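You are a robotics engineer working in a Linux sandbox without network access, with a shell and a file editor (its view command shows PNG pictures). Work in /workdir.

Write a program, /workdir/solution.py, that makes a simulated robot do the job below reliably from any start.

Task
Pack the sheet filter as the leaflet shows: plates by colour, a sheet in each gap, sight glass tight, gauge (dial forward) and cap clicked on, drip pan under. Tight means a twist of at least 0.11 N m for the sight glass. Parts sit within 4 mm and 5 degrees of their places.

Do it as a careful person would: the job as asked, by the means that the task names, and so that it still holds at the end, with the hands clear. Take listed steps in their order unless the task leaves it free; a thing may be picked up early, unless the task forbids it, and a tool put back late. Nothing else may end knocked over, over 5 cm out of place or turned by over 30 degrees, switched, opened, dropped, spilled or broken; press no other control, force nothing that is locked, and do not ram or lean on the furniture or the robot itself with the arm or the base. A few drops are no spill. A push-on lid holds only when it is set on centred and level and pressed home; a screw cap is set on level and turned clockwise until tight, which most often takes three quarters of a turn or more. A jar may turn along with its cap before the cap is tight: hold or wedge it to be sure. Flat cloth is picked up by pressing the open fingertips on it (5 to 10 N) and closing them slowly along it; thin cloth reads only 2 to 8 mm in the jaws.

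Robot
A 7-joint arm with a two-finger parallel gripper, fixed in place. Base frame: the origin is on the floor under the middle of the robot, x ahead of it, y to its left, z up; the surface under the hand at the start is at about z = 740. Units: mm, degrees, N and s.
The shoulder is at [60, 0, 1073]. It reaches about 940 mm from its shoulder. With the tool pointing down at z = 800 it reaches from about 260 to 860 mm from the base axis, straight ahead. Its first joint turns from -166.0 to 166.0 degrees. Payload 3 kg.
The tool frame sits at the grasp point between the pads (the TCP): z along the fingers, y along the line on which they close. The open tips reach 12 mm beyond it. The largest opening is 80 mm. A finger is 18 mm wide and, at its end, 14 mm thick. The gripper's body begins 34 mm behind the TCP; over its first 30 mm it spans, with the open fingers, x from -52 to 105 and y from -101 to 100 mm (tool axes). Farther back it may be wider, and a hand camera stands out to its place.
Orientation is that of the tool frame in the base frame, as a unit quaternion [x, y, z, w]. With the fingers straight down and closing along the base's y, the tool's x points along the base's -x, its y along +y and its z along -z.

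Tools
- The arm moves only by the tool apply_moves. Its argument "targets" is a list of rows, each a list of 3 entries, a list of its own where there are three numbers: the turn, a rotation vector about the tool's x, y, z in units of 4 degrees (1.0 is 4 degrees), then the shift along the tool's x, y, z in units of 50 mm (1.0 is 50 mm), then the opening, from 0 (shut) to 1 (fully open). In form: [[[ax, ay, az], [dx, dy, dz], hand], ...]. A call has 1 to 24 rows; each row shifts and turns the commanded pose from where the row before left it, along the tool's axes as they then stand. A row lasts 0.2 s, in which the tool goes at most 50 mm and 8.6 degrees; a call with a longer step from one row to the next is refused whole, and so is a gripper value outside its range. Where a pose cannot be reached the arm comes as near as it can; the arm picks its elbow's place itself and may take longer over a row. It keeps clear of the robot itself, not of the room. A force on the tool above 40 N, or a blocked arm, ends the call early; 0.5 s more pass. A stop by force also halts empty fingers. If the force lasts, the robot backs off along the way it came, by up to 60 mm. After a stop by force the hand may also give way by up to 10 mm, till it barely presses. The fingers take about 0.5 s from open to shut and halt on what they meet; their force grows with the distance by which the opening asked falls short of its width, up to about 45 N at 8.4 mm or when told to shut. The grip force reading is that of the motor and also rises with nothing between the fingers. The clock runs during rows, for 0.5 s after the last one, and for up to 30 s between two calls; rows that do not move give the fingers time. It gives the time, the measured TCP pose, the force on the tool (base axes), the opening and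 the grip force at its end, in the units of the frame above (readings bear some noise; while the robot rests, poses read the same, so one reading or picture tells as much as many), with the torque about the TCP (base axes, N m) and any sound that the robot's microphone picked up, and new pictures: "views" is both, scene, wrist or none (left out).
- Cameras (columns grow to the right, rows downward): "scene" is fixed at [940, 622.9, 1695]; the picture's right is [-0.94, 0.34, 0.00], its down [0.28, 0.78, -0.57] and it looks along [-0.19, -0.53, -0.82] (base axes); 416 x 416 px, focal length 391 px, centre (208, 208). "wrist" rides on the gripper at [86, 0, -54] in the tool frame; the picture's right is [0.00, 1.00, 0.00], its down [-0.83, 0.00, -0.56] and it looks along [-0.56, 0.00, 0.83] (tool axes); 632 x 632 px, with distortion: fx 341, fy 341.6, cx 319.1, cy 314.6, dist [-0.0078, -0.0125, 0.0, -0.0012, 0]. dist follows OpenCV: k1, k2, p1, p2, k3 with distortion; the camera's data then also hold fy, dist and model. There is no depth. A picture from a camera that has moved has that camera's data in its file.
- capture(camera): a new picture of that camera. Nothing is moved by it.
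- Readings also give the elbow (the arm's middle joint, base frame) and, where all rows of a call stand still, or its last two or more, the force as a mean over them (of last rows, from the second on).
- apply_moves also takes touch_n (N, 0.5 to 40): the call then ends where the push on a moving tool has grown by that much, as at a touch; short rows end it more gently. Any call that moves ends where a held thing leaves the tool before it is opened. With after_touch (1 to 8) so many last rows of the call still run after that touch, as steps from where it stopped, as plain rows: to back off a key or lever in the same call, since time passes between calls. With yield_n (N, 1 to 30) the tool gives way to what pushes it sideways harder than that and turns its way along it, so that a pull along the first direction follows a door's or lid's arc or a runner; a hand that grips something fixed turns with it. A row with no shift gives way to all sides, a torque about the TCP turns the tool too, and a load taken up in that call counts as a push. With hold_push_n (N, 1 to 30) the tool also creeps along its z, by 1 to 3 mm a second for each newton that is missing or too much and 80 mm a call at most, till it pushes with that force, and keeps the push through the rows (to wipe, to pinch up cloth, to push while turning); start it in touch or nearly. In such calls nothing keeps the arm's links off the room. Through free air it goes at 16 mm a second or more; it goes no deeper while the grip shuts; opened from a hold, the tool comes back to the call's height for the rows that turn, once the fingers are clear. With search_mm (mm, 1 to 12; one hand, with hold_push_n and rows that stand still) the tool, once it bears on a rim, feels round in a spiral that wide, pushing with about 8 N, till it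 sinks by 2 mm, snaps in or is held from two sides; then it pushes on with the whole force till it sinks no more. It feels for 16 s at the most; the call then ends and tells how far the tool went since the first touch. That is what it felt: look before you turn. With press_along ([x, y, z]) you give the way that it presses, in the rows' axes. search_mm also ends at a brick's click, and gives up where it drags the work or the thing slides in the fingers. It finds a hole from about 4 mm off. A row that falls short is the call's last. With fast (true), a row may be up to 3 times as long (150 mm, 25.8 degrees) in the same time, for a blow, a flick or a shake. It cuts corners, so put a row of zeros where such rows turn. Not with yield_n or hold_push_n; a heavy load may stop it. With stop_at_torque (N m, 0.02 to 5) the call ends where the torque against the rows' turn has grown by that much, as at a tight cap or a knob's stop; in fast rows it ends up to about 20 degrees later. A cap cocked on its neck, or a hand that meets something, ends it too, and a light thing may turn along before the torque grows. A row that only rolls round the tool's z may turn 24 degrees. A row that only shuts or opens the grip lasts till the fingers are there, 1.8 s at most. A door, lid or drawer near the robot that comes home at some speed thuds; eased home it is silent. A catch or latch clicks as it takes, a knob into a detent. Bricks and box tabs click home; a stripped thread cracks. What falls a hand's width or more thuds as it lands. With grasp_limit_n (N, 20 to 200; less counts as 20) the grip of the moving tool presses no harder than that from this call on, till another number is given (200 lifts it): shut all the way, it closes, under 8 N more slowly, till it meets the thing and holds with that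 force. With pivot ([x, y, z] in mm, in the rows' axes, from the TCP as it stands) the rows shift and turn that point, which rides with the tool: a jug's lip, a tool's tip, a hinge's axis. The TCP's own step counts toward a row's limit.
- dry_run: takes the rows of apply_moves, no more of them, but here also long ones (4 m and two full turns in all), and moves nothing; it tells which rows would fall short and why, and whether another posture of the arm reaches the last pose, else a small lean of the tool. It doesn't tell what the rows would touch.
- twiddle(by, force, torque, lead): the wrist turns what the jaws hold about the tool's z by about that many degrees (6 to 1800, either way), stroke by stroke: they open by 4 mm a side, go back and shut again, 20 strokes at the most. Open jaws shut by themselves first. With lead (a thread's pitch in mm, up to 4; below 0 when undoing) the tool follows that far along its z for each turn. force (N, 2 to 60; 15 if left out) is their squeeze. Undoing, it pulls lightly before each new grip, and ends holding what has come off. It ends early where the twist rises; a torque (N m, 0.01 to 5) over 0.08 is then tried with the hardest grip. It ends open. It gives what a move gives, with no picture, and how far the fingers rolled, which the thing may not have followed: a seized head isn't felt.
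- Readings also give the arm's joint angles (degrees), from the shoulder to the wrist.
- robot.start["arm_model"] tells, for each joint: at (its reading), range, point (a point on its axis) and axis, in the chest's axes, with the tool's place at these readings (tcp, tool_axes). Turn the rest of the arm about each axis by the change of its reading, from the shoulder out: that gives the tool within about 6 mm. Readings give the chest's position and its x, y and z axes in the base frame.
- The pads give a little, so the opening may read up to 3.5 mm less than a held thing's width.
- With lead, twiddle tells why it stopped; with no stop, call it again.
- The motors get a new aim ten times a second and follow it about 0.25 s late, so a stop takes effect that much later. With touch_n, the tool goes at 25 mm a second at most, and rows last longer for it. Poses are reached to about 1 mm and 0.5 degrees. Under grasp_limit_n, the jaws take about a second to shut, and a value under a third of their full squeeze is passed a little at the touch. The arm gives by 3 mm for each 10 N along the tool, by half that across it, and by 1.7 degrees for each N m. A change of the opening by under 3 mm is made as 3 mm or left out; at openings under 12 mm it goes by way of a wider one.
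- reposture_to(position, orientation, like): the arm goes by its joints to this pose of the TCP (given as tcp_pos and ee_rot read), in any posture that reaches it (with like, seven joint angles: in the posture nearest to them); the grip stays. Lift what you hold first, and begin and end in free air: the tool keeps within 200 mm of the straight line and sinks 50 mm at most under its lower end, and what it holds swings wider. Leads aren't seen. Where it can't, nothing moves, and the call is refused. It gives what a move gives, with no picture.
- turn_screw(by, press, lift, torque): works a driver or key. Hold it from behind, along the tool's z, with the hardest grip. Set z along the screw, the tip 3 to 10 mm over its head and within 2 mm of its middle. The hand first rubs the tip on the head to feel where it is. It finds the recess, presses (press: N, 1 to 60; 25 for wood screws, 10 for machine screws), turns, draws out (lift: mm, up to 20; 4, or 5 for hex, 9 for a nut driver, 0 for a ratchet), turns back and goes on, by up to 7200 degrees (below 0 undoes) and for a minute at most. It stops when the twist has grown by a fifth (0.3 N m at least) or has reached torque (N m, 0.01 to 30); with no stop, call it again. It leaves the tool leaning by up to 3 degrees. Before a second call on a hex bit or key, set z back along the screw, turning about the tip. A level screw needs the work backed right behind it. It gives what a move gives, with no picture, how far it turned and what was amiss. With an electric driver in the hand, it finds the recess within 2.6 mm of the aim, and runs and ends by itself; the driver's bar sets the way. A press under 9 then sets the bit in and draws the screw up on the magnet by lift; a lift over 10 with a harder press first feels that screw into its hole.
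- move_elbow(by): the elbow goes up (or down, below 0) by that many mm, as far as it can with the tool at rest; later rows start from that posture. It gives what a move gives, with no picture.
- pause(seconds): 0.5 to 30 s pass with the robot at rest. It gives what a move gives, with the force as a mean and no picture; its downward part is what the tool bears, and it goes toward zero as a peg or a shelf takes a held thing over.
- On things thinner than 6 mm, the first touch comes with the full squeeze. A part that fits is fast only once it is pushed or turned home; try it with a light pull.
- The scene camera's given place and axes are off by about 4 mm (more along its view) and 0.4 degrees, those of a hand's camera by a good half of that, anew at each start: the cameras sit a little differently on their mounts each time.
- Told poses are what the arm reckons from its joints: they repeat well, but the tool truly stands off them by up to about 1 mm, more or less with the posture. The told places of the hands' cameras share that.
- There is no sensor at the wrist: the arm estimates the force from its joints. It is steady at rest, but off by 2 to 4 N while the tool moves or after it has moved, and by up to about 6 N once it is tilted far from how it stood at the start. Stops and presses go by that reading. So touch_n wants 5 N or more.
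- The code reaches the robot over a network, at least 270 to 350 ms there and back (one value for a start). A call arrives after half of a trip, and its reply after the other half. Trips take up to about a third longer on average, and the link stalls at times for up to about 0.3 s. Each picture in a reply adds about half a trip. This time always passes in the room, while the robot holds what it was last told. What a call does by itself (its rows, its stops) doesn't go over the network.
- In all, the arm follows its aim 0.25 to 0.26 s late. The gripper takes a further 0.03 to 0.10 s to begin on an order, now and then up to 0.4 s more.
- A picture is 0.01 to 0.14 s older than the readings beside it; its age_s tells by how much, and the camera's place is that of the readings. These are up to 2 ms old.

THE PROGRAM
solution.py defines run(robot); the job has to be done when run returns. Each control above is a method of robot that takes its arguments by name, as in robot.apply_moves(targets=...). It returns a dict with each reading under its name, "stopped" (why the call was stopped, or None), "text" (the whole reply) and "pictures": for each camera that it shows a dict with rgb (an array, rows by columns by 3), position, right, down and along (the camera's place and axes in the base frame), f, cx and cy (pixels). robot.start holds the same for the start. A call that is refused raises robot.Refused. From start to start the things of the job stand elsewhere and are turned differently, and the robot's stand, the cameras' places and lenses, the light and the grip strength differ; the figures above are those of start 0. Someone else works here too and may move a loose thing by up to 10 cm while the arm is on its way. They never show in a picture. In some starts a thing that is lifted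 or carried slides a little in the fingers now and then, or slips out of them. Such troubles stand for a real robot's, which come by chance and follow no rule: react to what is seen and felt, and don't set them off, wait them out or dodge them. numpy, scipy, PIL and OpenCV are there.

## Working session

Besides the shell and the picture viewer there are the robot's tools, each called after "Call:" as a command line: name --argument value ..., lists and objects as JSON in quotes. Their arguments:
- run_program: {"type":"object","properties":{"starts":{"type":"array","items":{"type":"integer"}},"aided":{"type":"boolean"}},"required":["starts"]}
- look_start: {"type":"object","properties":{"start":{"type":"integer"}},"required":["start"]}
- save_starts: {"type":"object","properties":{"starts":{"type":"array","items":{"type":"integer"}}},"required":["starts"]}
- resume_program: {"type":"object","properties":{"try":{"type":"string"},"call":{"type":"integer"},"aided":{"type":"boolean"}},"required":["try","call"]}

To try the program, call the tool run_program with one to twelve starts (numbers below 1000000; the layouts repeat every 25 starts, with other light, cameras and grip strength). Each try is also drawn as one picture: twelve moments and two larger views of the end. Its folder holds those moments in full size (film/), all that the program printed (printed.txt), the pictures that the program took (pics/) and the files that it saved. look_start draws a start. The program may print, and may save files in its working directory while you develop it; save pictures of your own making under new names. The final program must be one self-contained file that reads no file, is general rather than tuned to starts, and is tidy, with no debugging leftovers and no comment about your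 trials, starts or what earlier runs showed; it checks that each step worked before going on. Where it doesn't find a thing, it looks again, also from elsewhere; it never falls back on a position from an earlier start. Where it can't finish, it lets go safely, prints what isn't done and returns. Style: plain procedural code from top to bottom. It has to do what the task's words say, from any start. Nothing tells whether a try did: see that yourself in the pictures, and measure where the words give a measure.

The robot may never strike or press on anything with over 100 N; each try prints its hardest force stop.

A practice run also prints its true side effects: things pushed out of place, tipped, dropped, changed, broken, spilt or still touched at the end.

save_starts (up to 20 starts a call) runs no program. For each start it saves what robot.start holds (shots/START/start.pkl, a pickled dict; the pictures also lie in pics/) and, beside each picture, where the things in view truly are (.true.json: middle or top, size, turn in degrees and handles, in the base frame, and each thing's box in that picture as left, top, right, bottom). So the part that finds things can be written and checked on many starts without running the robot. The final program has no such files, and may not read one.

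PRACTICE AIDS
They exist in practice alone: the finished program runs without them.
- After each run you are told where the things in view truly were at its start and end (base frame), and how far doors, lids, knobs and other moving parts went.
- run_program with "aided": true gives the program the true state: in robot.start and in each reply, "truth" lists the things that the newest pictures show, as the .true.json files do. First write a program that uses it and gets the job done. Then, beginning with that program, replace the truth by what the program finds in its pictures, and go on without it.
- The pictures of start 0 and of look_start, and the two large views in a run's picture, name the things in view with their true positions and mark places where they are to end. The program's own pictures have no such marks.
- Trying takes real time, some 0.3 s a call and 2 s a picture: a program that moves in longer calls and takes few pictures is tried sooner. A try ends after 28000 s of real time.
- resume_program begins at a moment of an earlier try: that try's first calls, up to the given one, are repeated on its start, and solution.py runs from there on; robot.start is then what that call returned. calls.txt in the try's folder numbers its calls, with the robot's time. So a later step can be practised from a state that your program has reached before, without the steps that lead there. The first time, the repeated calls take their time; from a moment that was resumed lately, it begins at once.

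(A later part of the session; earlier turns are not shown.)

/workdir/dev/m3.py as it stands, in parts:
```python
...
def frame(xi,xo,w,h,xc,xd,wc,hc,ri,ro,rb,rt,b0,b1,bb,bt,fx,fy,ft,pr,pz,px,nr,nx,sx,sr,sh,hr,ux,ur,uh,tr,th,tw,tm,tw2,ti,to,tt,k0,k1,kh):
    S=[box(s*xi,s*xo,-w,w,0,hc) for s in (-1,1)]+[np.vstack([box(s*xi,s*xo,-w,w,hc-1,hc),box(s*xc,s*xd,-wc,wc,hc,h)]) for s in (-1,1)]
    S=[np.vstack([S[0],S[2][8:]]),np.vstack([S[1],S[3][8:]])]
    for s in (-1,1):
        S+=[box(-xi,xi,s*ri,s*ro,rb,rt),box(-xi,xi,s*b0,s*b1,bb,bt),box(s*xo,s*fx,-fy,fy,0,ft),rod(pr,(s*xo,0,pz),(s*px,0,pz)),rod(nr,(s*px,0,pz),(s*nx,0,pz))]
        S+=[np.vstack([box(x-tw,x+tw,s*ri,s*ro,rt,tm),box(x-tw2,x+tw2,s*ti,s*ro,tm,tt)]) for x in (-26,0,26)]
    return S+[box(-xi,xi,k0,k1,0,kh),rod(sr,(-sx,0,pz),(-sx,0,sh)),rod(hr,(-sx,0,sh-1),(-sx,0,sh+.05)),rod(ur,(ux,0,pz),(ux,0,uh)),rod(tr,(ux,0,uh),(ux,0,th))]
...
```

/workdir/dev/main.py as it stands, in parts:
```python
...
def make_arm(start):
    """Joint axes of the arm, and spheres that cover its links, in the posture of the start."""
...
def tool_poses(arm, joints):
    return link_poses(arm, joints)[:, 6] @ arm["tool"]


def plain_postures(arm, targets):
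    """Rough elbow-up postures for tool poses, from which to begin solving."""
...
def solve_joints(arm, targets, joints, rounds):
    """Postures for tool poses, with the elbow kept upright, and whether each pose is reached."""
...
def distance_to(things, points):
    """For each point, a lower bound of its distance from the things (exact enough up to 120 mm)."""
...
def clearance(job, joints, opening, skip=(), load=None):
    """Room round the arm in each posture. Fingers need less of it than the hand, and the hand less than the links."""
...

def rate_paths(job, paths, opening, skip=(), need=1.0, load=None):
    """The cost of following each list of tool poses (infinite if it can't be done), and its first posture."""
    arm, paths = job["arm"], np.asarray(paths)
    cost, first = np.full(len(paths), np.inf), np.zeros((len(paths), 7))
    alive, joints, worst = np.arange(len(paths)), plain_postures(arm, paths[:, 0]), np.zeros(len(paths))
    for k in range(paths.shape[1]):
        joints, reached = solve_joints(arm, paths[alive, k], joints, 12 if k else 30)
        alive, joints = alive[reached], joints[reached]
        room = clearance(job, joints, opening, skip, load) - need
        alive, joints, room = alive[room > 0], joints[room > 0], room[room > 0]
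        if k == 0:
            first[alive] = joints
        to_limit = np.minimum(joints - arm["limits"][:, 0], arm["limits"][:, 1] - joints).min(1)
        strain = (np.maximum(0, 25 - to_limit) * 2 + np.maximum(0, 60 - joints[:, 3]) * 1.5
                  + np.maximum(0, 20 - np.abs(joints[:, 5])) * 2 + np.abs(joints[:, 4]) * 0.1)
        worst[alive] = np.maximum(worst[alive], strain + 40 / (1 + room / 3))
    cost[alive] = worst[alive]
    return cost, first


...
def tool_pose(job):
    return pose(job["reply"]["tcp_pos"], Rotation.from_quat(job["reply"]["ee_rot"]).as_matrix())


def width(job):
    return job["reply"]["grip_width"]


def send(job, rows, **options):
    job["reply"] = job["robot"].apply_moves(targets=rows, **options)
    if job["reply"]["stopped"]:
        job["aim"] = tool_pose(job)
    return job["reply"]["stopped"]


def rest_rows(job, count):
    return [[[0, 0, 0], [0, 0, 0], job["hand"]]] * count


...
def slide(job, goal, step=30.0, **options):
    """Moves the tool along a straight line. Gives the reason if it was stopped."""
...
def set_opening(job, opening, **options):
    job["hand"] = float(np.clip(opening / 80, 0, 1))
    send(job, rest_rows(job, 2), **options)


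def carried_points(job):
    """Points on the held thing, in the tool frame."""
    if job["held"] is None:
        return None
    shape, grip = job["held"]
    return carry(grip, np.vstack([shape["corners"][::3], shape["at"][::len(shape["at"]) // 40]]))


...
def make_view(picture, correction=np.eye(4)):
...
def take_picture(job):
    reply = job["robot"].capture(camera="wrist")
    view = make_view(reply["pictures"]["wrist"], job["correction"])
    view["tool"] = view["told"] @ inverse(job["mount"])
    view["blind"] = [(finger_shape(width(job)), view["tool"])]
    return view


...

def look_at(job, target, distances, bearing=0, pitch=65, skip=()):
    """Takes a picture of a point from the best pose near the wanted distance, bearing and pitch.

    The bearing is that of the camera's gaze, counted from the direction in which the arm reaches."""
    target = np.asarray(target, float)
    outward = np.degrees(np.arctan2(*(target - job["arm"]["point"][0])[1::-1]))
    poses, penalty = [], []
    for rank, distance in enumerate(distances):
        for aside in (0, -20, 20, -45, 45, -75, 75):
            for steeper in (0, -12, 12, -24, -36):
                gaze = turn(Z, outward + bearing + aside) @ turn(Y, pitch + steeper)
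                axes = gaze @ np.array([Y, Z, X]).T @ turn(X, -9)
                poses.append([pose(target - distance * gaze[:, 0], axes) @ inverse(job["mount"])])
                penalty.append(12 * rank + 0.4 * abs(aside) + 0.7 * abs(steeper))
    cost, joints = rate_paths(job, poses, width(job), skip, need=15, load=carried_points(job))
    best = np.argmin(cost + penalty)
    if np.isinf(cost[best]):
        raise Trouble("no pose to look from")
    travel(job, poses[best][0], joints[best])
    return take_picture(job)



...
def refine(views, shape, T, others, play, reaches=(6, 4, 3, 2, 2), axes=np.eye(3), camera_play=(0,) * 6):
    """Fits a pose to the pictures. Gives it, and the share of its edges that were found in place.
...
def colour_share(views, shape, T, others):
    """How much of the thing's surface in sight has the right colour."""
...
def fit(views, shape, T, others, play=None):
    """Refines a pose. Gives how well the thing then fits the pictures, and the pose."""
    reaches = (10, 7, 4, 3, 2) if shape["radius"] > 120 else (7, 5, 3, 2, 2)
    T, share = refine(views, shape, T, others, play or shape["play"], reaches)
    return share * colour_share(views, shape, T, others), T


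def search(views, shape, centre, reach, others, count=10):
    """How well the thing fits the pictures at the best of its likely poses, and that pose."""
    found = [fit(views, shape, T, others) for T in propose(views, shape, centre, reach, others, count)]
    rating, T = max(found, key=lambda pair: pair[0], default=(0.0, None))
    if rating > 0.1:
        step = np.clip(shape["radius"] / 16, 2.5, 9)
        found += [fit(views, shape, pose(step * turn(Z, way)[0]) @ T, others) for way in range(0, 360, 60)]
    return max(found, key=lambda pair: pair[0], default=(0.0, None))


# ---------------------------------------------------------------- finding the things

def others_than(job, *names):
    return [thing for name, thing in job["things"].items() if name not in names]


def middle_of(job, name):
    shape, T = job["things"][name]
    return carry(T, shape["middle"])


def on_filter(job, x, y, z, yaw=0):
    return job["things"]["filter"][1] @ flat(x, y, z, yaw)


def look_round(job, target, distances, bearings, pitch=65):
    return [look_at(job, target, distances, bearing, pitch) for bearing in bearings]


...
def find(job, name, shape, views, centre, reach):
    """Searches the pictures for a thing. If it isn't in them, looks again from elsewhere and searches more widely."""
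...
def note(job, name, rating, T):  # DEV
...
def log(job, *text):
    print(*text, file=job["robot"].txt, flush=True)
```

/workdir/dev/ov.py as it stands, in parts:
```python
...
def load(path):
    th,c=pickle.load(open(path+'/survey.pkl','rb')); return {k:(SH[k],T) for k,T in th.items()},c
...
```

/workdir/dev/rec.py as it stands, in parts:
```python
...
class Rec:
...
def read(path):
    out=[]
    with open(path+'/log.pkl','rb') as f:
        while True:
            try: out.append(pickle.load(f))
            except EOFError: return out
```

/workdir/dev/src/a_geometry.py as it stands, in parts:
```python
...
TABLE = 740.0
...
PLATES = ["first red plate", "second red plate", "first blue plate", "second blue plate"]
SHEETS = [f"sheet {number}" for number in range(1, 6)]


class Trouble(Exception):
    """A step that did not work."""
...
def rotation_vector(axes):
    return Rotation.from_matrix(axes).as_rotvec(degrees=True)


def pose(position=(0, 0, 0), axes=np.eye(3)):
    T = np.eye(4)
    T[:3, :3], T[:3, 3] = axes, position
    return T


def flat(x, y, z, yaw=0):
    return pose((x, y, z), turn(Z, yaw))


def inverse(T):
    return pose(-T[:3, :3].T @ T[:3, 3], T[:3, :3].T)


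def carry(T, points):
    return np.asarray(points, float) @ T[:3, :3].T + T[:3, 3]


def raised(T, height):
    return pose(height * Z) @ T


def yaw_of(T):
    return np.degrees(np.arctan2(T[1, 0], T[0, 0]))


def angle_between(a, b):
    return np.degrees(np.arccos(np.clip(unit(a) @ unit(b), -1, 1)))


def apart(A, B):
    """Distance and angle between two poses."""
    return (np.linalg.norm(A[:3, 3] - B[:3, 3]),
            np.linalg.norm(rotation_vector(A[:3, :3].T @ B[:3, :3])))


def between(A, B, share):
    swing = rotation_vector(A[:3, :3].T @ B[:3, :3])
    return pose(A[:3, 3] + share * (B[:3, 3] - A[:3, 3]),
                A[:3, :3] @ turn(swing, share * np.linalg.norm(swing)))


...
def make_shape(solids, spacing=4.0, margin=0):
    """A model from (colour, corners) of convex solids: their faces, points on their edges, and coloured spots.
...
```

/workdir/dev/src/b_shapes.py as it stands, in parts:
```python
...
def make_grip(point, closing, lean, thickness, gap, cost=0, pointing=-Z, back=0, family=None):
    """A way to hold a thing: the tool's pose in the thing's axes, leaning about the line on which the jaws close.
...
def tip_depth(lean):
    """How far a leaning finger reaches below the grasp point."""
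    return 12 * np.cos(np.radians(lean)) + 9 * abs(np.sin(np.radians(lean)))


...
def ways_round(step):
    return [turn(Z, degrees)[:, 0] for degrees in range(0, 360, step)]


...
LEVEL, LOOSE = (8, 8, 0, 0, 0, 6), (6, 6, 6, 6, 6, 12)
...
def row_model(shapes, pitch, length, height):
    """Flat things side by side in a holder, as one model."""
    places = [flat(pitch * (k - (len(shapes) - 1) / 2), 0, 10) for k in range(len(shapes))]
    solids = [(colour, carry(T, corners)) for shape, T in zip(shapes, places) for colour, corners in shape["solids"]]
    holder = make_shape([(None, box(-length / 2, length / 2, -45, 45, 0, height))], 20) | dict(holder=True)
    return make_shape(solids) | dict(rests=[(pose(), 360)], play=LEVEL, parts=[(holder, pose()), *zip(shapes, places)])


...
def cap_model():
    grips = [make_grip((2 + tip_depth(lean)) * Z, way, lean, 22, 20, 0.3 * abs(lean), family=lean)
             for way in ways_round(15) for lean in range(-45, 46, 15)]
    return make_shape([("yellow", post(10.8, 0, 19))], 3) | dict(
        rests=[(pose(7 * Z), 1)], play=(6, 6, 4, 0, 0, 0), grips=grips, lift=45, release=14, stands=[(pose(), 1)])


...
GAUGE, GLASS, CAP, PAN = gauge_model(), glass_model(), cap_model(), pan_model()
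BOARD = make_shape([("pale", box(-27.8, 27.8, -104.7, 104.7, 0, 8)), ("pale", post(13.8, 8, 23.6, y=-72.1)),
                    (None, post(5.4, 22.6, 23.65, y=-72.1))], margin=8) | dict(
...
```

```bash
cd /workdir; sed -E 's/ q \[[^]]*\]//' runs/013_start4/log.txt | cut -c1-200 | head -6; sed -E 's/ q \[[^]]*\]//' runs/012_start4/log.txt | grep -v capture | cut -c1-230 | sed -n '/hold_push/,$p' | head -24;  sed -E 's/ q \[[^]]*\]//' runs/014_start4/log.txt | cut -c1-120 | head -10; head -5 runs/013_start4/calls.txt
```

```text
  [1] 97.0 apply n3  [590.6, 248.0, 931.1] F [-1.3, 0.7, -0.7] w 31.2 32.2
  [2] capture wrist
  [3] 98.5 apply n1 {'touch_n': 7} [590.6, 248.1, 931.0] F [-1.2, 0.9, -0.8] w 31.2 32.2 mean force: [-1.22, 0.87, -0.71]
  [4] capture wrist
  [5] 160.2 twidd n0 {'by': 900, 'force': 15, 'torque': 0.15, 'lead': 1.6} [590.1, 249.1, 929.3] F [-0.4, 0.4, 1.4] w 49.1 0.0 mean force: [-0.28, 0.24, 1.38] fingers rolled: 900.0 strokes: 7
  [6] capture wrist
  [6] 105.0 apply n6 {'hold_push_n': 5} [588.9, 248.5, 923.2] F [0.3, 1.6, 1.6] w 31.2 32.2 mean force: [-0.48, 1.11, 0.73]
  [7] 107.0 apply n6 {'hold_push_n': 8} [589.0, 249.1, 919.6] F [0.5, 2.3, 7.7] w 31.2 32.5 mean force: [1.28, 2.22, 4.35]
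  [8] 108.2 apply n2 {'hold_push_n': 5} [589.1, 249.5, 919.5] F [0.1, 2.9, 2.1] w 31.2 31.9
  [9] 109.4 apply n2 {'hold_push_n': 5} [589.4, 249.6, 919.2] F [2.5, 4.9, 4.4] w 31.2 31.9
  [10] 110.6 apply n2 {'hold_push_n': 5} [589.8, 249.8, 919.1] F [4.5, 5.5, 2.0] w 31.2 32.2
  [11] 111.8 apply n2 {'hold_push_n': 5} [590.1, 249.8, 919.0] F [3.6, 3.7, 3.0] w 31.2 32.4
  [12] 113.0 apply n2 {'hold_push_n': 5} [590.5, 249.7, 918.9] F [3.9, 2.3, 5.6] w 31.2 32.1
  [13] 114.2 apply n2 {'hold_push_n': 5} [590.7, 249.5, 918.8] F [5.6, 3.3, 2.0] w 31.2 31.7
  [14] 115.6 apply n2 {'hold_push_n': 5} [590.8, 249.2, 918.7] F [5.2, 3.1, 2.8] w 31.2 31.8
  [15] 116.8 apply n2 {'hold_push_n': 5} [590.8, 248.7, 918.6] F [6.2, 2.4, 2.6] w 31.2 31.8
  [16] 118.0 apply n2 {'hold_push_n': 5} [590.6, 248.4, 918.5] F [4.4, 2.4, 4.4] w 31.2 32.3
  [17] 119.2 apply n2 {'hold_push_n': 5} [590.4, 248.2, 918.4] F [1.8, 0.5, 7.7] w 31.2 32.0
  [18] 121.5 apply n2  [590.4, 248.2, 918.4] F [-1.9, 0.8, 2.7] w 44.2 0.1 mean force: [-1.99, 0.95, 2.66]
  [19] 124.7 apply n12  [587.8, 248.9, 915.4] F [-0.8, 1.3, 2.4] w 44.2 0.1
  [20] 126.5 apply n2  [588.3, 248.4, 915.9] F [-0.7, 0.2, 4.8] w 31.2 31.9 mean force: [-0.89, 0.47, 4.06]
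  [21] 127.8 apply n2 {'hold_push_n': 5} [588.2, 249.0, 916.0] F [-2.9, 0.4, 4.4] w 31.2 31.7
  [22] 129.0 apply n2 {'hold_push_n': 5} [588.4, 249.5, 915.9] F [1.3, 2.9, 3.2] w 31.2 31.9
  [23] 130.2 apply n2 {'hold_push_n': 5} [588.8, 250.0, 915.8] F [2.4, 3.3, 3.9] w 31.2 31.8
  [24] 131.4 apply n2 {'hold_push_n': 5} [589.5, 250.4, 915.5] F [3.9, 3.9, 4.6] w 31.2 32.1
  [25] 132.6 apply n2 {'hold_push_n': 5} [590.0, 250.7, 915.6] F [4.8, 6.0, 4.4] w 31.2 31.9
  [26] 133.8 apply n2 {'hold_push_n': 5} [590.7, 250.3, 915.5] F [7.6, 3.8, 3.0] w 31.2 31.7
  [27] 135.0 apply n2 {'hold_push_n': 5} [591.2, 249.8, 915.4] F [7.0, 6.1, 6.1] w 31.2 31.5
  [28] 136.2 apply n2 {'hold_push_n': 5} [591.6, 249.4, 915.4] F [8.5, 3.7, 4.7] w 31.2 31.4
  [29] 137.4 apply n2 {'hold_push_n': 5} [591.3, 248.5, 915.5] F [5.8, 1.2, 5.9] w 31.2 31.3
  [1] 273.8 apply n2  [589.7, 249.1, 987.6] F [-1.5, 1.0, 0.4] w 40.0 0.1 mean force: [-1.55, 0.78, 0.43]
  [2] 275.7 repos n0  [490.4, 527.5, 812.5] F [-1.1, 1.3, 1.3] w 40.0 0.0
  [3] capture wrist
  [4] 278.2 apply n6  [491.9, 527.0, 763.2] F [0.3, 1.3, 2.8] w 40.0 0.0
  [5] 279.6 apply n2  [491.4, 527.1, 762.8] F [0.1, 1.4, 2.5] w 21.3 31.9 mean force: [0.08, 1.5, 2.31]
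  [6] 281.2 apply n4  [490.8, 527.2, 812.1] F [-0.4, 1.3, 0.5] w 21.3 31.9
  [7] 283.3 repos n0  [580.6, 405.1, 985.3] F [-1.1, 0.5, -0.7] w 21.3 32.5
  [8] 285.3 repos n0  [590.4, 248.6, 962.3] F [-1.6, -0.1, 1.8] w 21.3 32.2
  [9] capture wrist
  [10] 287.4 apply n4  [590.4, 248.7, 946.4] F [-1.0, 0.5, 2.1] w 21.3 31.5
1 1.7 s apply_moves
2 3.4 s reposture_to
3 3.7 s capture
4 5.9 s apply_moves
5 7.3 s apply_moves
```

```bash
cd /workdir; python3 - <<'E'
p='dev/src/c_arm.py'; s=open(p).read()
i=s.index('def rate_paths')
s=s[:i]+'''def rate_paths(job, paths, opening, skip=(), need=1.0, load=None):
    """The cost of following each list of tool poses up to each of its poses; infinite where it can't be done."""
    arm, paths = job["arm"], np.asarray(paths)
    cost, alive, joints = np.full(paths.shape[:2], np.inf), np.arange(len(paths)), plain_postures(arm, paths[:, 0])
    for k in range(paths.shape[1]):
        joints, reached = solve_joints(arm, paths[alive, k], joints, 14 if k else 30)
        alive, joints = alive[reached], joints[reached]
        room = clearance(job, joints, opening, skip, load) - need
        alive, joints, room = alive[room > 0], joints[room > 0], room[room > 0]
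        to_limit = np.minimum(joints - arm["limits"][:, 0], arm["limits"][:, 1] - joints).min(1)
        strain = (np.maximum(0, 25 - to_limit) * 2 + np.maximum(0, 60 - joints[:, 3]) * 1.5
                  + np.maximum(0, 20 - np.abs(joints[:, 5])) * 2 + np.abs(joints[:, 4]) * 0.1)
        cost[alive, k] = strain + 40 / (1 + room / 3)
    return np.maximum.accumulate(cost, 1)
'''
open(p,'w').write(s)

p='dev/src/d_motion.py'; s=open(p).read()
i=s.index('def carried_points')
s=s[:i]+'''def has_hold(job, thickness):
    return max(0.8, thickness - 4.5) < width(job) < thickness + 3


def feel_to(job, goal, force=8):
    """Moves straight to a pose unless something is in the way. Gives the distance that is left.

    The force reading drifts, so a touch counts only if it comes again at the same place."""
    start, last = job["aim"], np.inf
    for _ in range(8):
        if not slide(job, goal, 10, touch_n=force):
            return 0.0
        left = apart(tool_pose(job), goal)[0]
        if left < 2.5 or abs(left - last) < 2 or job["held"] and not has_hold(job, job["held"]["thickness"]):
            break
        last = left
        slide(job, between(goal, start, min(1, (left + 4) / apart(start, goal)[0])))
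    return left


def carried_points(job):
    """Points on the held thing, in the tool frame."""
    if not job["held"]:
        return None
    shape = job["held"]["shape"]
    return carry(job["held"]["pose"], np.vstack([shape["corners"][::1 + len(shape["corners"]) // 40], shape["at"][:50]]))


def spare_room(job, route):
    """By how much the tightest place of a route is wider than wanted; less is wanted near the route's ends."""
    joints = np.vstack([np.linspace(a, b, int(np.abs(b - a).max() / 2) + 3) for a, b in zip(route, route[1:])])
    room = clearance(job, joints, width(job), load=carried_points(job))
    gone = np.r_[0, np.linalg.norm(np.diff(tool_poses(job["arm"], joints)[:, :3, 3], axis=0), axis=1).cumsum()]
    wanted = np.minimum(22, np.minimum(room[0] + 0.2 * gone, room[-1] + 0.2 * (gone[-1] - gone)))
    return (room - wanted).min()


def plan_route(job, goal):
    """Postures by way of which the arm gets to a posture: straight, swung up from the shoulder, or by a detour."""
    start, up, dice = np.array(job["reply"]["joint angles"]), -np.eye(7)[1], np.random.default_rng(0)
    routes = [[start, goal]]
    for lift in (5, 10, 17, 26, 38):
        routes += [[start, (start + goal) / 2 + lift * up, goal], [start, goal + lift * up, goal],
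                   [start, start + lift * up, goal], [start, start + lift * up, goal + lift * up, goal]]
    for lift in np.linspace(2, 25, 120):
        first, second = lift * up + dice.normal(size=(2, 7)) * (7, 3, 0, 10, 0, 8, 0)
        routes.append([start, start + first, goal + second, goal])
    low, high = job["arm"]["limits"].T
    best, most = None, -np.inf
    for route in routes:
        spare = spare_room(job, route) if ((low < route) & (route < high)).all() else -np.inf
        if spare > most:
            best, most = route[1:], spare
        if spare > -3:
            break
    if most < -12:
        raise Trouble("there is no free way for the arm")
    return best


def swing_to(job, joints, goal=None, splits=3):
    """One move by the joints; made in halves if the robot refuses it whole."""
    goal = tool_poses(job["arm"], joints[None])[0] if goal is None else goal
    try:
        job["reply"] = job["robot"].reposture_to(position=goal[:3, 3].tolist(), like=joints.tolist(),
                                                 orientation=Rotation.from_matrix(goal[:3, :3]).as_quat().tolist())
    except job["robot"].Refused as refusal:
        if splits == 0:
            raise Trouble(f"the arm can't get there ({refusal})")
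        swing_to(job, (joints + job["reply"]["joint angles"]) / 2, splits=splits - 1)
        return swing_to(job, joints, goal, splits - 1)
    job["aim"] = tool_pose(job) if job["reply"]["stopped"] else goal
    if job["reply"]["stopped"]:
        raise Trouble(f"the arm was stopped on its way ({job['reply']['stopped']})")


def travel(job, goal):
    """Brings the tool to a pose, clear of all that is known to be on the table."""
    joints, reached = solve_joints(job["arm"], goal[None], plain_postures(job["arm"], goal[None]), 30)
    if not reached[0]:
        raise Trouble("a pose is out of reach")
    route = plan_route(job, joints[0])
    for stop in route:
        swing_to(job, stop, goal if stop is route[-1] else None)
'''
open(p,'w').write(s)

p='dev/src/e_pictures.py'; s=open(p).read()
s=s.replace("def look_at(job, target, distances, bearing=0, pitch=65, skip=()):","def look_at(job, target, distances, bearing=0, pitch=65):")
s=s.replace('''    cost, joints = rate_paths(job, poses, width(job), skip, need=15, load=carried_points(job))
    best = np.argmin(cost + penalty)
    if np.isinf(cost[best]):
        raise Trouble("no pose to look from")
    travel(job, poses[best][0], joints[best])
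''','''    cost = rate_paths(job, poses, width(job), need=20)[:, 0] + penalty
    if np.isinf(cost.min()):
        raise Trouble("there is no pose to look from")
    travel(job, poses[cost.argmin()][0])
''')
open(p,'w').write(s)

p='dev/src/g_search.py'; s=open(p).read()
i=s.index('    rating, T = max(found')
s=s[:i]+'''    step = np.clip(shape["radius"] / 16, 2.5, 9)
    for hops in ([s * shape["pitch"] * X for s in (-1, 1) if "pitch" in shape], step * np.array(ways_round(60))):
        rating, T = max(found, key=lambda pair: pair[0], default=(0.0, None))
        found += [fit(views, shape, pose(flat(0, 0, 0, yaw_of(T))[:3, :3] @ hop) @ T, others)
                  for hop in hops if rating > 0.1]
    return max(found, key=lambda pair: pair[0], default=(0.0, None))
'''
open(p,'w').write(s)
p='dev/src/b_shapes.py'; s=open(p).read()
s=s.replace('''    return make_shape(solids) | dict(rests=[(pose(), 360)], play=LEVEL, parts=[(holder, pose()), *zip(shapes, places)])''','''    return make_shape(solids) | dict(rests=[(pose(), 360)], play=LEVEL, pitch=pitch,
                                     parts=[(holder, pose()), *zip(shapes, places)])''')
s=s.replace('family=lean)','family=(lean,))')
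open(p,'w').write(s)
E
cat > dev/src/i_grips.py <<'E'


# ---------------------------------------------------------------- choosing grips

def drawn_back(tools, distance=50):
    return tools @ pose(-distance * Z)


def rate_grips(job, name, T, grips, placing):
    """For each family of grips that the arm can make on a thing at a pose: the least cost, and the grip."""
    shape, best = job["things"][name][0], {}
    tools = T @ np.array([grip["pose"] for grip in grips])
    tilt = np.degrees(np.arccos(np.clip(-tools[:, 2, 2], -1, 1)))
    openings = np.array([grip["thickness"] + shape["release"] if placing else grip["opening"] for grip in grips])
    paths = np.stack([tools, drawn_back(tools, 25), drawn_back(tools), raised(tools, shape["lift"])], 1)
    for opening in np.unique(openings[tilt < 70]):
        some = np.flatnonzero((openings == opening) & (tilt < 70))
        for k, cost in zip(some, rate_paths(job, paths[some], opening, skip=(name,))[:, -1]):
            family, cost = grips[k]["family"] or id(grips[k]), cost + 0.6 * tilt[k] + grips[k]["cost"] / 2
            if cost < best.get(family, (np.inf,))[0]:
                best[family] = cost, grips[k]
    return best


def link(taking, placing):
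    """The cheapest way to take a thing and place it without changing the hold: cost, first grip and second grip."""
    return min(((taking[family][0] + placing[family][0], taking[family][1], placing[family][1])
                for family in taking if family in placing), key=lambda way: way[0], default=(np.inf, None, None))


def free_stands(job, name):
    """Poses in which a thing can be set down on bare table between the other things, within easy reach."""
    shape, others = job["things"][name][0], others_than(job, name)
    hull = ConvexHull([T[:2, 3] for _, T in others]).equations
    spots = carry(on_filter(job, 0, 0, 0), np.mgrid[-500:500:15, -400:400:15, 5:6].reshape(3, -1).T)
    spots = spots[(spots[:, :2] @ hull[:, :2].T + hull[:, 2] < 25).all(1)]
    room = np.minimum(distance_to(others, spots), distance_to(others, spots + 80 * Z))
    reach = np.linalg.norm((spots - job["arm"]["point"][0])[:, :2], axis=1)
    merit = room - 0.15 * np.abs(reach - 560) - 0.05 * np.linalg.norm(spots - middle_of(job, name), axis=1)
    chosen = []
    for k in np.argsort(-merit):
        if room[k] > shape["radius"] and len(chosen) < 4 and all(np.linalg.norm(spots[k] - c) > 90 for c in chosen):
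            chosen.append(spots[k])
    return [flat(*spot[:2], TABLE, yaw) @ pose(-carry(rest, shape["middle"]) * (1, 1, 0)) @ rest
            for spot in chosen for rest, span in shape["stands"] for yaw in range(0, span, 60)]


def plan_move(job, name, goal, most_lean):
    """The next move of a thing towards its goal: the grips to take it and to place it, and where it is placed.

    Where one hold won't do, the thing is first set down on the table, twice at the most."""
    shape, T = job["things"][name]
    here = rate_grips(job, name, T, shape["grips"], False)
    there = rate_grips(job, name, goal, [grip for grip in shape["grips"] if grip["lean"] <= most_lean], True)
    ways = [(*link(here, there), goal)]
    if ways[0][0] > 150 and here and there:
        stands = free_stands(job, name)
        rated = [rate_grips(job, name, stand, shape["grips"], False) for stand in stands]
        last = [link(grips, there)[0] for grips in rated]
        for stand, grips, finish in zip(stands, rated, last):
            cost, take, place = link(here, grips)
            finish = min(finish, *(link(grips, other)[0] + rest + 40 for other, rest in zip(rated, last)))
            ways.append((cost + finish + 40, take, place, stand))
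    cost, take, place, target = min(ways, key=lambda way: way[0])
    log(job, f"plan {name}: direct {ways[0][0]:.0f} best {cost:.0f} of {len(ways)} here {len(here)} there {len(there)}")
    if np.isinf(cost):
        raise Trouble(f"there is no way to hold the {name}")
    return take, place, target
E
cat > dev/src/j_handling.py <<'E'


# ---------------------------------------------------------------- taking and placing

def locate(job, name):
    """Looks at a thing from two sides. If it isn't where it was, searches for it."""
    shape, T = job["things"][name]
    centre = middle_of(job, name)
    set_opening(job, 80)
    views = look_round(job, centre, 3 * shape["radius"] * np.array([1, 1.25, 1.6]) + 60 * (shape["radius"] < 70), (-45, 45))
    rating, seen = fit(views, shape, T, others_than(job, name))
    note(job, "located " + name, rating, seen)
    if rating > 0.42:
        job["things"][name] = shape, seen
    else:
        find(job, name, shape, views + [look_at(job, centre, (330, 400), pitch=80)], centre, 150)


def close_in(job, name, grip):
    """Brings the open fingers round a thing, after a last look at it from close by. Gives the thing's pose."""
    shape, T = job["things"][name]
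    set_opening(job, grip["opening"])
    travel(job, drawn_back(T @ grip["pose"]))
    rating, seen = fit([take_picture(job)], shape, T, others_than(job, name), LEVEL)
    note(job, f"close {name} moved {np.round(apart(seen, T), 1)}", rating, seen)
    if rating < 0.25 or apart(seen, T)[0] > 10:
        raise Trouble(f"the {name} is not where it was")
    job["things"][name] = shape, seen
    slide(job, drawn_back(seen @ grip["pose"], 30))
    if feel_to(job, seen @ grip["pose"]) > 2.5:
        raise Trouble(f"something is in the fingers' way to the {name}")
    return seen


def take_hold(job, name, grip):
    T = close_in(job, name, grip)
    set_opening(job, 0)
    if not has_hold(job, grip["thickness"]):
        set_opening(job, grip["opening"])
        raise Trouble(f"the fingers missed the {name}")
    job["held"] = dict(name=name, shape=job["things"].pop(name)[0], pose=inverse(grip["pose"]),
                       thickness=grip["thickness"], origin=T)


def check_hold(job):
    if not has_hold(job, job["held"]["thickness"]):
        raise Trouble(f"the {job['held']['name']} slipped out of the fingers")


def carrying(job, goal, height=0):
    """The tool pose that brings the held thing to a pose, or to a height above it."""
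    return raised(goal @ inverse(job["held"]["pose"]), height)


def look_in_hand(job):
    """Sees how the thing sits between the fingers, in case it has slid."""
    check_hold(job)
    view, held = take_picture(job), job["held"]
    T, share = refine([view], held["shape"], view["tool"] @ held["pose"], list(job["things"].values()),
                      (3, 0.3, 3, 0.5, 4, 0.5), (16, 10, 6, 4, 3), view["tool"][:3, :3])
    change = inverse(view["tool"]) @ T @ inverse(held["pose"])
    log(job, f"in hand {held['name']} {share:.2f} {change[:3, 3].round(1)} {rotation_vector(change[:3, :3]).round(1)}")
    if share > 0.3:
        held["pose"] = inverse(view["tool"]) @ T


def release(job):
    """Opens the fingers a little and draws the hand back."""
    held, job["held"] = job["held"], None
    job["things"][held["name"]] = held["shape"], tool_pose(job) @ held["pose"]
    set_opening(job, held["thickness"] + held["shape"]["release"])
    slide(job, drawn_back(job["aim"]), 15)


def set_down(job, goal, nudges=((0, 0),), slack=4.0):
    """Lowers the held thing to a pose. If it meets something on the way, lifts it and tries again a little aside."""
    for x, y in nudges:
        look_in_hand(job)
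        aim, lift = goal @ flat(x, y, 0), job["held"]["shape"]["lift"]
        slide(job, carrying(job, aim, lift))
        slide(job, carrying(job, aim, lift - 22))
        left = feel_to(job, carrying(job, aim, -1.5))
        check_hold(job)
        log(job, f"set down left {left:.1f}")
        if left < slack:
            return
        slide(job, carrying(job, aim, lift))
    raise Trouble(f"the {job['held']['name']} doesn't go down")


def let_go(job):
    """Frees the hand after trouble. A thing that is still held is put back where it came from."""
    held = job["held"]
    if held and has_hold(job, held["thickness"]):
        try:
            slide(job, raised(job["aim"], 25))
            travel(job, carrying(job, held["origin"], held["shape"]["lift"]))
            set_down(job, held["origin"], ((0, 0), (1, 0), (-1, 0)))
        except Trouble:
            feel_to(job, raised(job["aim"], TABLE + 15 - job["aim"][2, 3]))
    if held:
        release(job)
    else:
        slide(job, drawn_back(job["aim"], 30), 15)


def move(job, name, goal, finish, most_lean):
    """Takes a thing and carries it to its goal, or to a stand on the way there. Tells whether it was the goal."""
    take, place, target = plan_move(job, name, goal, most_lean)
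    take_hold(job, name, take)
    lift = job["held"]["shape"]["lift"]
    slide(job, raised(job["aim"], lift), 20)
    check_hold(job)
    job["held"].update(pose=inverse(place["pose"]), origin=job["held"]["origin"] @ take["pose"] @ inverse(place["pose"]))
    travel(job, carrying(job, target, lift))
    (finish if target is goal else set_down)(job, target)
    release(job)
    return target is goal


def misplacement(job, name, goal):
    """How far a thing's middle is from its place, and by what angle it is turned; round things may face any way."""
    shape, T = job["things"][name]
    angle = angle_between(T[:3, 2], goal[:3, 2]) if shape in (GLASS, CAP) else apart(T, goal)[1]
    return np.linalg.norm(middle_of(job, name) - carry(goal, shape["middle"])), angle


def seen_in_place(job, name, goal, views):
    """Whether the pictures show a thing at its place."""
    shape, T = job["things"][name]
    T, share = refine(views, shape, T, others_than(job, name), (2, 2, 2, 2, 2, 3), (5, 4, 3, 2))
    job["things"][name] = shape, T
    distance, angle = misplacement(job, name, goal)
    note(job, f"placed {name} off {distance:.1f} {angle:.1f} colour {colour_share(views, shape, T, others_than(job, name)):.2f}", share, T)
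    return share > 0.25 and distance < 3.2 and angle < 4


def bring(job, name, goal, finish, most_lean=180):
    """Gets a thing to its place, beginning anew from wherever it is seen after anything goes wrong."""
    reason = f"the {name} is not seen in its place"
    for _ in range(7):
        try:
            if move(job, name, goal, finish, most_lean) and seen_in_place(job, name, goal, [take_picture(job)]):
                return
        except Trouble as trouble:
            log(job, "TROUBLE", trouble)
            reason = str(trouble)
            let_go(job)
        locate(job, name)
        distance, angle = misplacement(job, name, goal)
        if distance < 3.2 and angle < 4:
            return
    raise Trouble(reason)
E
cat > dev/src/k_steps.py <<'E'


# ---------------------------------------------------------------- the steps

def slot_in(job, goal):
    set_down(job, goal, ((0, 0), (0.9, 0), (-0.9, 0), (0, 2), (0, -2)))


def press(job, rows, force, **options):
    """Pushes the held thing straight down with a steady force."""
    send(job, rest_rows(job, rows), hold_push_n=force, press_along=(-job["aim"][2, :3]).tolist(), **options)
    job["aim"] = tool_pose(job)
    check_hold(job)
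    return "snap" in str(job["reply"].get("heard"))


def height_over(job, goal):
    return (tool_pose(job) @ job["held"]["pose"])[2, 3] - goal[2, 3]


def click_on(job, goal):
    """Presses the held thing home till it clicks, or till it holds against a light pull."""
    for x, y in ((0, 0), (1.5, 0), (-1.5, 0), (0, 1.5), (0, -1.5)):
        look_in_hand(job)
        above = carrying(job, goal @ flat(x, y, 0), job["held"]["shape"]["lift"])
        slide(job, above)
        slide(job, carrying(job, goal @ flat(x, y, 0), 15), 15)
        if press(job, 20, 28, search_mm=4):
            return
        log(job, f"no snap at {height_over(job, goal):.1f}")
        if height_over(job, goal) < 7:
            clicked = press(job, 10, 30)
            press(job, 8, 1)
            if clicked or slide(job, raised(job["aim"], 8), 4, touch_n=6) and height_over(job, goal) < 2.5:
                return
        slide(job, above)
    raise Trouble(f"the {job['held']['name']} doesn't click on")


def screw_on(job, goal):
    """Sets the sight glass on its stud and turns it clockwise till it is down and tight."""
    for x, y in ((0, 0), (1.5, 0), (-1.5, 0), (0, 1.5), (0, -1.5)):
        look_in_hand(job)
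        above = carrying(job, goal @ flat(x, y, 0), job["held"]["shape"]["lift"])
        slide(job, above)
        slide(job, carrying(job, goal @ flat(x, y, 0), 16), 15)
        feel_to(job, carrying(job, goal @ flat(x, y, 0), 4), 7)
        log(job, f"glass touches at {height_over(job, goal):.1f}")
        if height_over(job, goal) > 8:
            press(job, 12, 9, search_mm=4)
        if height_over(job, goal) < 8:
            break
        slide(job, above)
    else:
        raise Trouble("the sight glass doesn't go onto its stud")
    stops = 0
    for _ in range(6):
        job["reply"] = job["robot"].twiddle(by=720, force=20, torque=0.25, lead=1.6)
        job["aim"], job["hand"] = tool_pose(job), width(job) / 80
        stops = stops + 1 if "torque" in str(job["reply"]["stopped"]) else 0
        if stops == 2:
            job["tight"] = True
            return
    release(job)
    raise Trouble("the sight glass doesn't come tight")


def plan_stroke(job, travelled):
    """The grip, or the push on the knob, that takes the pan furthest along its way under the filter."""
    start, best = job["things"]["drip pan"][1], (-np.inf, None, None)
    stops = np.linspace(travelled, PAN_HOME, int(abs(PAN_HOME - travelled) / 5) + 2)
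    poses = np.array([start] + [on_filter(job, 0, y, 1.5) for y in stops])
    for opening in {grip["opening"] for grip in PAN["grips"] + PAN_PUSHES}:
        grips = [grip for grip in PAN["grips"] + PAN_PUSHES if grip["opening"] == opening]
        tools = poses @ np.array([grip["pose"] for grip in grips])[:, None]
        along = rate_paths(job, np.concatenate([drawn_back(tools[:, :1]), tools], 1), opening, ("drip pan",), 3)[:, 2:]
        for grip, path, costs in zip(grips, tools[:, 1:], along):
            count = np.isfinite(costs).sum()
            merit = stops[count - 1] - 0.1 * (costs[count - 1] + grip["cost"]) + 15 * (count == len(stops))
            if count > 1 and merit > best[0]:
                best = merit, grip, stops[count - 1]
    if best[1] is None:
        raise Trouble("there is no room to move the drip pan on")
    return best[1:]


def slide_pan_under(job):
    """Sets the pan down in front of the filter and moves it in, changing the hold as often as the room demands."""
    name, home, reason = "drip pan", on_filter(job, 0, PAN_HOME, 0), "the drip pan doesn't go under"
    for _ in range(14):
        locate(job, name)
        distance, angle = misplacement(job, name, home)
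        if distance < 3 and angle < 3.5:
            return
        local = inverse(on_filter(job, 0, 0, 0)) @ job["things"][name][1]
        if abs(local[0, 3]) > 15 or abs(yaw_of(local)) > 10 or local[1, 3] > 0:
            bring(job, name, on_filter(job, 0, PAN_ENTRY, 0), set_down)
            continue
        try:
            grip, end = plan_stroke(job, local[1, 3])
            log(job, f"stroke {local[1, 3]:.0f} to {end:.0f} grip {grip['pose'][:3, 3].round()} lean {grip['lean']}")
            if grip["opening"]:
                take_hold(job, name, grip)
                slide(job, carrying(job, on_filter(job, 0, local[1, 3], 1.5)), 5)
                feel_to(job, carrying(job, on_filter(job, 0, end, 1.5)))
                slide(job, raised(job["aim"], -1.5))
                release(job)
            else:
                close_in(job, name, grip)
                feel_to(job, on_filter(job, 0, end + PUSH_GAP, 0) @ grip["pose"])
                job["things"][name] = PAN, tool_pose(job) @ inverse(grip["pose"]) @ flat(0, -PUSH_GAP, 0)
                slide(job, drawn_back(pose(-5 * home[:3, 1]) @ job["aim"]), 15)
        except Trouble as trouble:
            log(job, "TROUBLE", trouble)
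            reason = str(trouble)
            if job["held"]:
                release(job)
            let_go(job)
    raise Trouble(reason)


def fit_part(job, name):
    """One step of the leaflet."""
    if name in PLATES:
        bring(job, name, on_filter(job, PLATE_SLOTS[PLATES.index(name)], 0, 40), slot_in)
    elif name in SHEETS:
        bring(job, name, on_filter(job, SHEET_SLOTS[SHEETS.index(name)], 0, 40), slot_in)
    elif name == "gauge":
        locate(job, name)
        bring(job, name, on_filter(job, -114, 0, 116.5), click_on)
    elif name == "sight glass":
        locate(job, name)
        bring(job, name, on_filter(job, 114, -1.8, 112), screw_on, most_lean=0)
    elif name == "cap":
        job["things"].setdefault(name, (CAP, job["things"]["board"][1] @ flat(0, 70, 7)))
        locate(job, name)
        bring(job, name, on_filter(job, 114, -1.8, 177.5), click_on)
    else:
        slide_pan_under(job)


def run(robot):
    start = robot.start
    job = dict(robot=robot, reply=start, arm=make_arm(start), things={}, floor=TABLE + 265, held=None, hand=1.0,
               correction=np.eye(4))
    job["aim"] = tool_pose(job)
    job["mount"] = inverse(job["aim"]) @ make_view(start["pictures"]["wrist"])["told"]
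    left = PLATES + SHEETS + ["gauge", "sight glass", "cap", "drip pan"]
    try:
        survey(job)
        while left:
            fit_part(job, left[0])
            left.pop(0)
        print("The filter is packed.")
    except (Trouble, robot.Refused) as trouble:
        print(f"Stopped: {trouble}. Not done: {', '.join(left)}.")
E
python3 - <<'E'
p='/workdir/dev/src/a_geometry.py'; s=open(p).read()
s=s.replace('''for number in range(1, 6)]
''','''for number in range(1, 6)]
PLATE_SLOTS, SHEET_SLOTS = (-39, 13, -13, 39), (-52, -26, 0, 26, 52)
PAN_ENTRY, PAN_HOME, PUSH_GAP = -178.0, -20.5, 5.0
''')
open(p,'w').write(s)
p='/workdir/dev/src/b_shapes.py'; s=open(p).read()
s=s.replace('''BOARD = make''','''PAN_PUSHES = [make_grip((0, -99 - PUSH_GAP, 7 + tip_depth(lean)), way, lean * way[0], 0, 0, 30)
              for way in (X, -X) for lean in (0, 4, 8, 14, 22)]
BOARD = make''')
open(p,'w').write(s)
p='/workdir/dev/src/j_handling.py'; s=open(p).read()
s=s.replace("if shape in (GLASS, CAP) else","if shape is GLASS or shape is CAP else")
open(p,'w').write(s)
E
dev/build.sh
cat > solution.py <<'E'
import sys,os,glob,pickle,time; sys.path.insert(0,'/workdir/dev')
import main
from rec import Rec
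SEED=True
real=main.survey
def survey(job):
    s=os.getcwd().split('start')[-1].split('_')[0]; f=f'/workdir/dev/surveys/{s}.pkl'
    if SEED and os.path.exists(f):
        import ov
        th,job['correction']=pickle.load(open(f,'rb')); job['things']={k:(ov.SH[k],T) for k,T in th.items()}; job['floor']=740
    else: real(job)
    for g in (f,'survey.pkl'): pickle.dump(({k:v[1] for k,v in job['things'].items()},job['correction']),open(g,'wb'))
main.survey=survey
def run(robot):
    t=time.time(); main.run(Rec(robot)); print(round(time.time()-t))
E
mkdir -p dev/surveys; python3 -c "
import sys; sys.path.insert(0,'dev'); import main; print([g['pose'][:3,2].round(2) for g in main.PAN_PUSHES])"
```

```text
[array([ 0.,  0., -1.]), array([ 0.  ,  0.07, -1.  ]), array([ 0.  ,  0.14, -0.99]), array([ 0.  ,  0.24, -0.97]), array([ 0.  ,  0.37, -0.93]), array([ 0.,  0., -1.]), array([ 0.  ,  0.07, -1.  ]), array([ 0.  ,  0.14, -0.99]), array([ 0.  ,  0.24, -0.97]), array([ 0.  ,  0.37, -0.93])]
```

Call:
run_program --starts '[4]'

```text
start 4: the program ran to its end; ended at 895 s after 409 calls; force stops 0; side effects: none; picture: runs/018_start4/film.png
truly, at the start (base frame, mm): inlet plate middle [460.0, -162.0, 813.0], turned 107.0 degrees; outlet plate middle [431.0, -66.0, 813.0], turned 107.0 degrees; inlet plate middle [446.0, -114.0, 813.0], turned 107.0 degrees; outlet plate middle [417.0, -18.0, 813.0], turned 107.0 degrees; filter sheet middle [771.0, -141.0, 810.0], turned 96.0 degrees; filter sheet middle [767.0, -104.0, 810.0], turned 96.0 degrees; filter sheet middle [763.0, -66.0, 810.0], turned 96.0 degrees; filter sheet middle [759.0, -28.0, 810.0], turned 96.0 degrees; filter sheet middle [754.0, 10.0, 810.0], turned 96.0 degrees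; drip pan middle [618.0, 364.0, 755.0], turned 65.0 degrees; pressure gauge middle [647.0, 499.0, 790.0], turned 86.0 degrees; sight glass middle [570.0, 505.0, 787.0], turned 86.0 degrees; vent cap middle [490.0, 527.0, 757.0], turned 29.0 degrees; plate holder middle [439.0, -90.0, 753.0], turned 107.0 degrees; sheet holder middle [763.0, -66.0, 757.0], turned 96.0 degrees
truly, at the end (base frame, mm): inlet plate middle [588.0, 97.0, 843.0], turned 90.0 degrees; outlet plate middle [588.0, 122.0, 843.0], turned 90.0 degrees; inlet plate middle [588.0, 148.0, 843.0], turned 90.0 degrees; outlet plate middle [590.0, 174.0, 843.0], turned 90.0 degrees; filter sheet middle [589.0, 187.0, 840.0], turned 90.0 degrees; filter sheet middle [589.0, 160.0, 840.0], turned 90.0 degrees; filter sheet middle [589.0, 135.0, 840.0], turned 90.0 degrees; filter sheet middle [589.0, 109.0, 840.0], turned 90.0 degrees; drip pan middle [689.0, 134.0, 755.0], turned 90.0 degrees; sight glass middle [590.0, 249.0, 891.0], turned 57.0 degrees; vent cap middle [590.0, 249.0, 928.0], turned -151.0 degrees; sheet holder middle [763.0, -66.0, 757.0], turned 96.0 degrees; plate holder middle [439.0, -90.0, 753.0], turned 107.0 degrees; fittings board middle [575.0, 504.0, 752.0], turned 86.0 degrees
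Stopped: the drip pan is not where it was. Not done: drip pan.
480
```

```bash
cd /workdir; cat > dev/lg.sh <<'E'
#!/bin/bash
# lg.sh run [from-pattern]
grep -v '^  \[' runs/$1/log.txt | sed -E 's/  +/ /g; s/\[ /[/g; s/ \]/]/g; s/ plate//; s/-0\.0?([] ])/0\1/g; s/\.0?([] ])/\1/g' | sed -n "/${2:-.}/,\$p" | cut -c1-150
E
chmod +x dev/lg.sh; dev/lg.sh 018_start4 plan | head -90
```

```text
plan first red: direct 41 best 41 of 1 here 22 there 34
close first red moved [0.3 0] 0.86 [-296.5 127.5 10] yaw 17 tilt 0.0
in hand first red 0.91 [-0.6 -0.2 1.6] [0 0 -0.1]
set down left 0.0
placed first red off 1.8 0.5 colour 0.99 0.88 [-38.7 -1.3 38.4] yaw -0.2 tilt 0.4
plan second red: direct 27 best 27 of 1 here 24 there 34
close second red moved [0.2 0] 0.79 [-248.8 141.9 10] yaw 17 tilt 0.0
in hand second red 0.91 [-0.2 -0.2 1.1] [-0.1 -0.1 0]
set down left 0.0
placed second red off 1.3 0.4 colour 0.99 0.85 [13.2 -1.1 38.9] yaw 0 tilt 0.4
plan first blue: direct 68 best 68 of 1 here 20 there 28
close first blue moved [0.3 0] 0.82 [-200.9 156.4 10] yaw 17 tilt 0.0
in hand first blue 0.92 [0.3 -0.2 1.7] [-0.1 0 0]
set down left 0.0
placed first blue off 2 0.7 colour 0.93 0.87 [-13.6 -1.8 38.3] yaw -0.1 tilt 0.7
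plan second blue: direct 70 best 70 of 1 here 20 there 28
close second blue moved [0.6 0.1] 0.72 [-153.1 171.8 10] yaw 17 tilt 0.0
in hand second blue 0.80 [-1.6 -0.2 1.6] [0 1.7 0]
set down left 0.0
placed second blue off 2.2 0.2 colour 0.99 0.87 [38.8 -2.1 39.1] yaw 0.1 tilt 0.2
plan sheet 1: direct 40 best 40 of 1 here 50 there 50
close sheet 1 moved [0.2 0] 0.91 [-125.2 -166.3 10] yaw 6.4 tilt 0.0
in hand sheet 1 1.00 [0.1 -0.2 0.4] [-0.2 -0.3 0]
set down left 1.2
placed sheet 1 off 0.7 0.2 colour 0.91 0.92 [-52.1 -0.6 39.5] yaw 0 tilt 0.2
plan sheet 2: direct 33 best 33 of 1 here 52 there 46
close sheet 2 moved [0.2 0] 0.91 [-162.9 -170.6 10] yaw 6.4 tilt 0.0
in hand sheet 2 0.98 [0.5 -0.2 -0.3] [-0.2 -0.4 0]
set down left 1.7
placed sheet 2 off 0.3 0.2 colour 0.91 0.98 [-26 0 39.9] yaw -0.1 tilt 0.2
plan sheet 3: direct 35 best 35 of 1 here 50 there 46
close sheet 3 moved [0.3 0.1] 0.91 [-200.6 -174.7 10] yaw 6.5 tilt 0.0
in hand sheet 3 0.99 [0.8 -0.2 1.9] [-0.1 -2.7 0]
set down left 0.0
placed sheet 3 off 0.3 0.4 colour 0.91 1.00 [0.2 0.1 40] yaw 0.2 tilt 0.3
plan sheet 4: direct 38 best 38 of 1 here 46 there 34
close sheet 4 moved [0.1 0.1] 0.91 [-238.6 -179 10] yaw 6.5 tilt 0.0
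in hand sheet 4 0.98 [0.5 -0.2 1.7] [-0.1 -2.6 0]
set down left 1.7
placed sheet 4 off 0.7 0.2 colour 0.91 0.98 [25.3 -0.2 39.8] yaw 0 tilt 0.2
plan sheet 5: direct 32 best 32 of 1 here 38 there 40
close sheet 5 moved [0.2 0] 0.91 [-276.2 -183.5 10] yaw 6.4 tilt 0.0
in hand sheet 5 1.00 [0.2 -0.2 0.1] [-0.1 -0.3 0]
set down left 0.0
placed sheet 5 off 0.7 0.3 colour 0.91 1.00 [51.9 -0.7 39.6] yaw -0.2 tilt 0.1
located gauge 0.71 [364.6 -58.2 12.9] yaw -3.8 tilt 0.5
plan gauge: direct 12 best 12 of 1 here 62 there 116
close gauge moved [0.8 0.2] 0.61 [363.8 -57.9 12.9] yaw -3.6 tilt 0.5
in hand gauge 0.74 [-1.4 -0.2 0.8] [0.1 -0.6 -0.1]
placed gauge off 0.3 0.8 colour 0.98 0.75 [-114.1 -0.7 116.4] yaw -0.3 tilt 0.8
located sight glass 0.36 [369.6 18.3 8.5] yaw -93.1 tilt 0.2
sight glass 0.48 [369.7 18.4 8] yaw -90.5 tilt 0.4
plan sight glass: direct 6 best 6 of 1 here 8 there 1
close sight glass moved [0.2 0.1] 0.53 [369.6 18.6 8] yaw -90.4 tilt 0.4
in hand sight glass 0.71 [-0.2 -0.2 -0.3] [-0.2 -0.5 0]
glass touches at 4.8
placed sight glass off 0.3 0.2 colour 0.72 0.74 [114.1 -1.8 112.2] yaw -143.1 tilt 0.2
located cap 0.43 [392.6 98.3 6.7] yaw -90 tilt 0.0
plan cap: direct 83 best 83 of 1 here 5 there 7
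close cap moved [1.3 0.4] 0.41 [393.1 97.1 6.7] yaw -90.3 tilt 0.0
in hand cap 0.59 [-2.6 0 0.6] [0 -4.8 0]
placed cap off 1.4 2.2 colour 0.49 0.96 [114.7 -2.4 176.2] yaw 0.3 tilt 2.2
located drip pan 0.71 [229.3 -29.7 0] yaw -24.6 tilt 0.0
plan drip pan: direct 49 best 49 of 1 here 131 there 49
close drip pan moved [1.2 0.2] 0.41 [230 -28.8 0] yaw -24.8 tilt 0.0
in hand drip pan 0.64 [-0.2 -0.6 -0.5] [0.8 1.9 -0.2]
set down left 0.0
placed drip pan off 0.7 0.4 colour 0.70 0.67 [-1.000e-01 -1.785e+02 -5.000e-01] yaw -0.3 tilt 0.1
located drip pan 0.64 [-0.3 -179.5 -0.5] yaw -0.1 tilt 0.1
stroke -180 to -100 grip [-51 -35 17] lean 6
close drip pan moved [0.8 0.2] 0.46 [0 -178.7 -0.5] yaw 0.1 tilt 0.1
located drip pan 0.41 [-1.2 -99.4 0] yaw -0.3 tilt 0.0
drip pan 0.69 [-1.2 -99.3 0] yaw -0.2 tilt 0.0
stroke -99 to -20 grip [0 -104 20] lean 8.0
close drip pan moved [1.1 0] 0.14 [-0.7 -100.3 0] yaw -0.1 tilt 0.0
TROUBLE the drip pan is not where it was
located drip pan 0.42 [-1 -99.3 0] yaw -0.2 tilt 0.0
drip pan 0.70 [-1.1 -99.3 0] yaw -0.2 tilt 0.0
stroke -99 to -20 grip [0 -104 20] lean 8.0
close drip pan moved [0.7 0.2] 0.19 [-0.9 -100 0] yaw 0 tilt 0.0
TROUBLE the drip pan is not where it was
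located drip pan 0.42 [-1.2 -99.1 0] yaw -0.1 tilt 0.0
drip pan 0.70 [-1.1 -99.1 0] yaw -0.2 tilt 0.0
stroke -99 to -20 grip [0 -104 20] lean 8.0
close drip pan moved [1 0.5] 0.18 [-1.3 -100.1 0] yaw 0.2 tilt 0.0
TROUBLE the drip pan is not where it was
located drip pan 0.40 [-1.2 -99.2 0] yaw -0.2 tilt 0.0
drip pan 0.68 [-1.3 -99.1 0] yaw -0.2 tilt 0.0
stroke -99 to -20 grip [0 -104 20] lean 8.0
close drip pan moved [1.2 0.3] 0.14 [-1.1 -100.3 0] yaw 0.1 tilt 0.0
```

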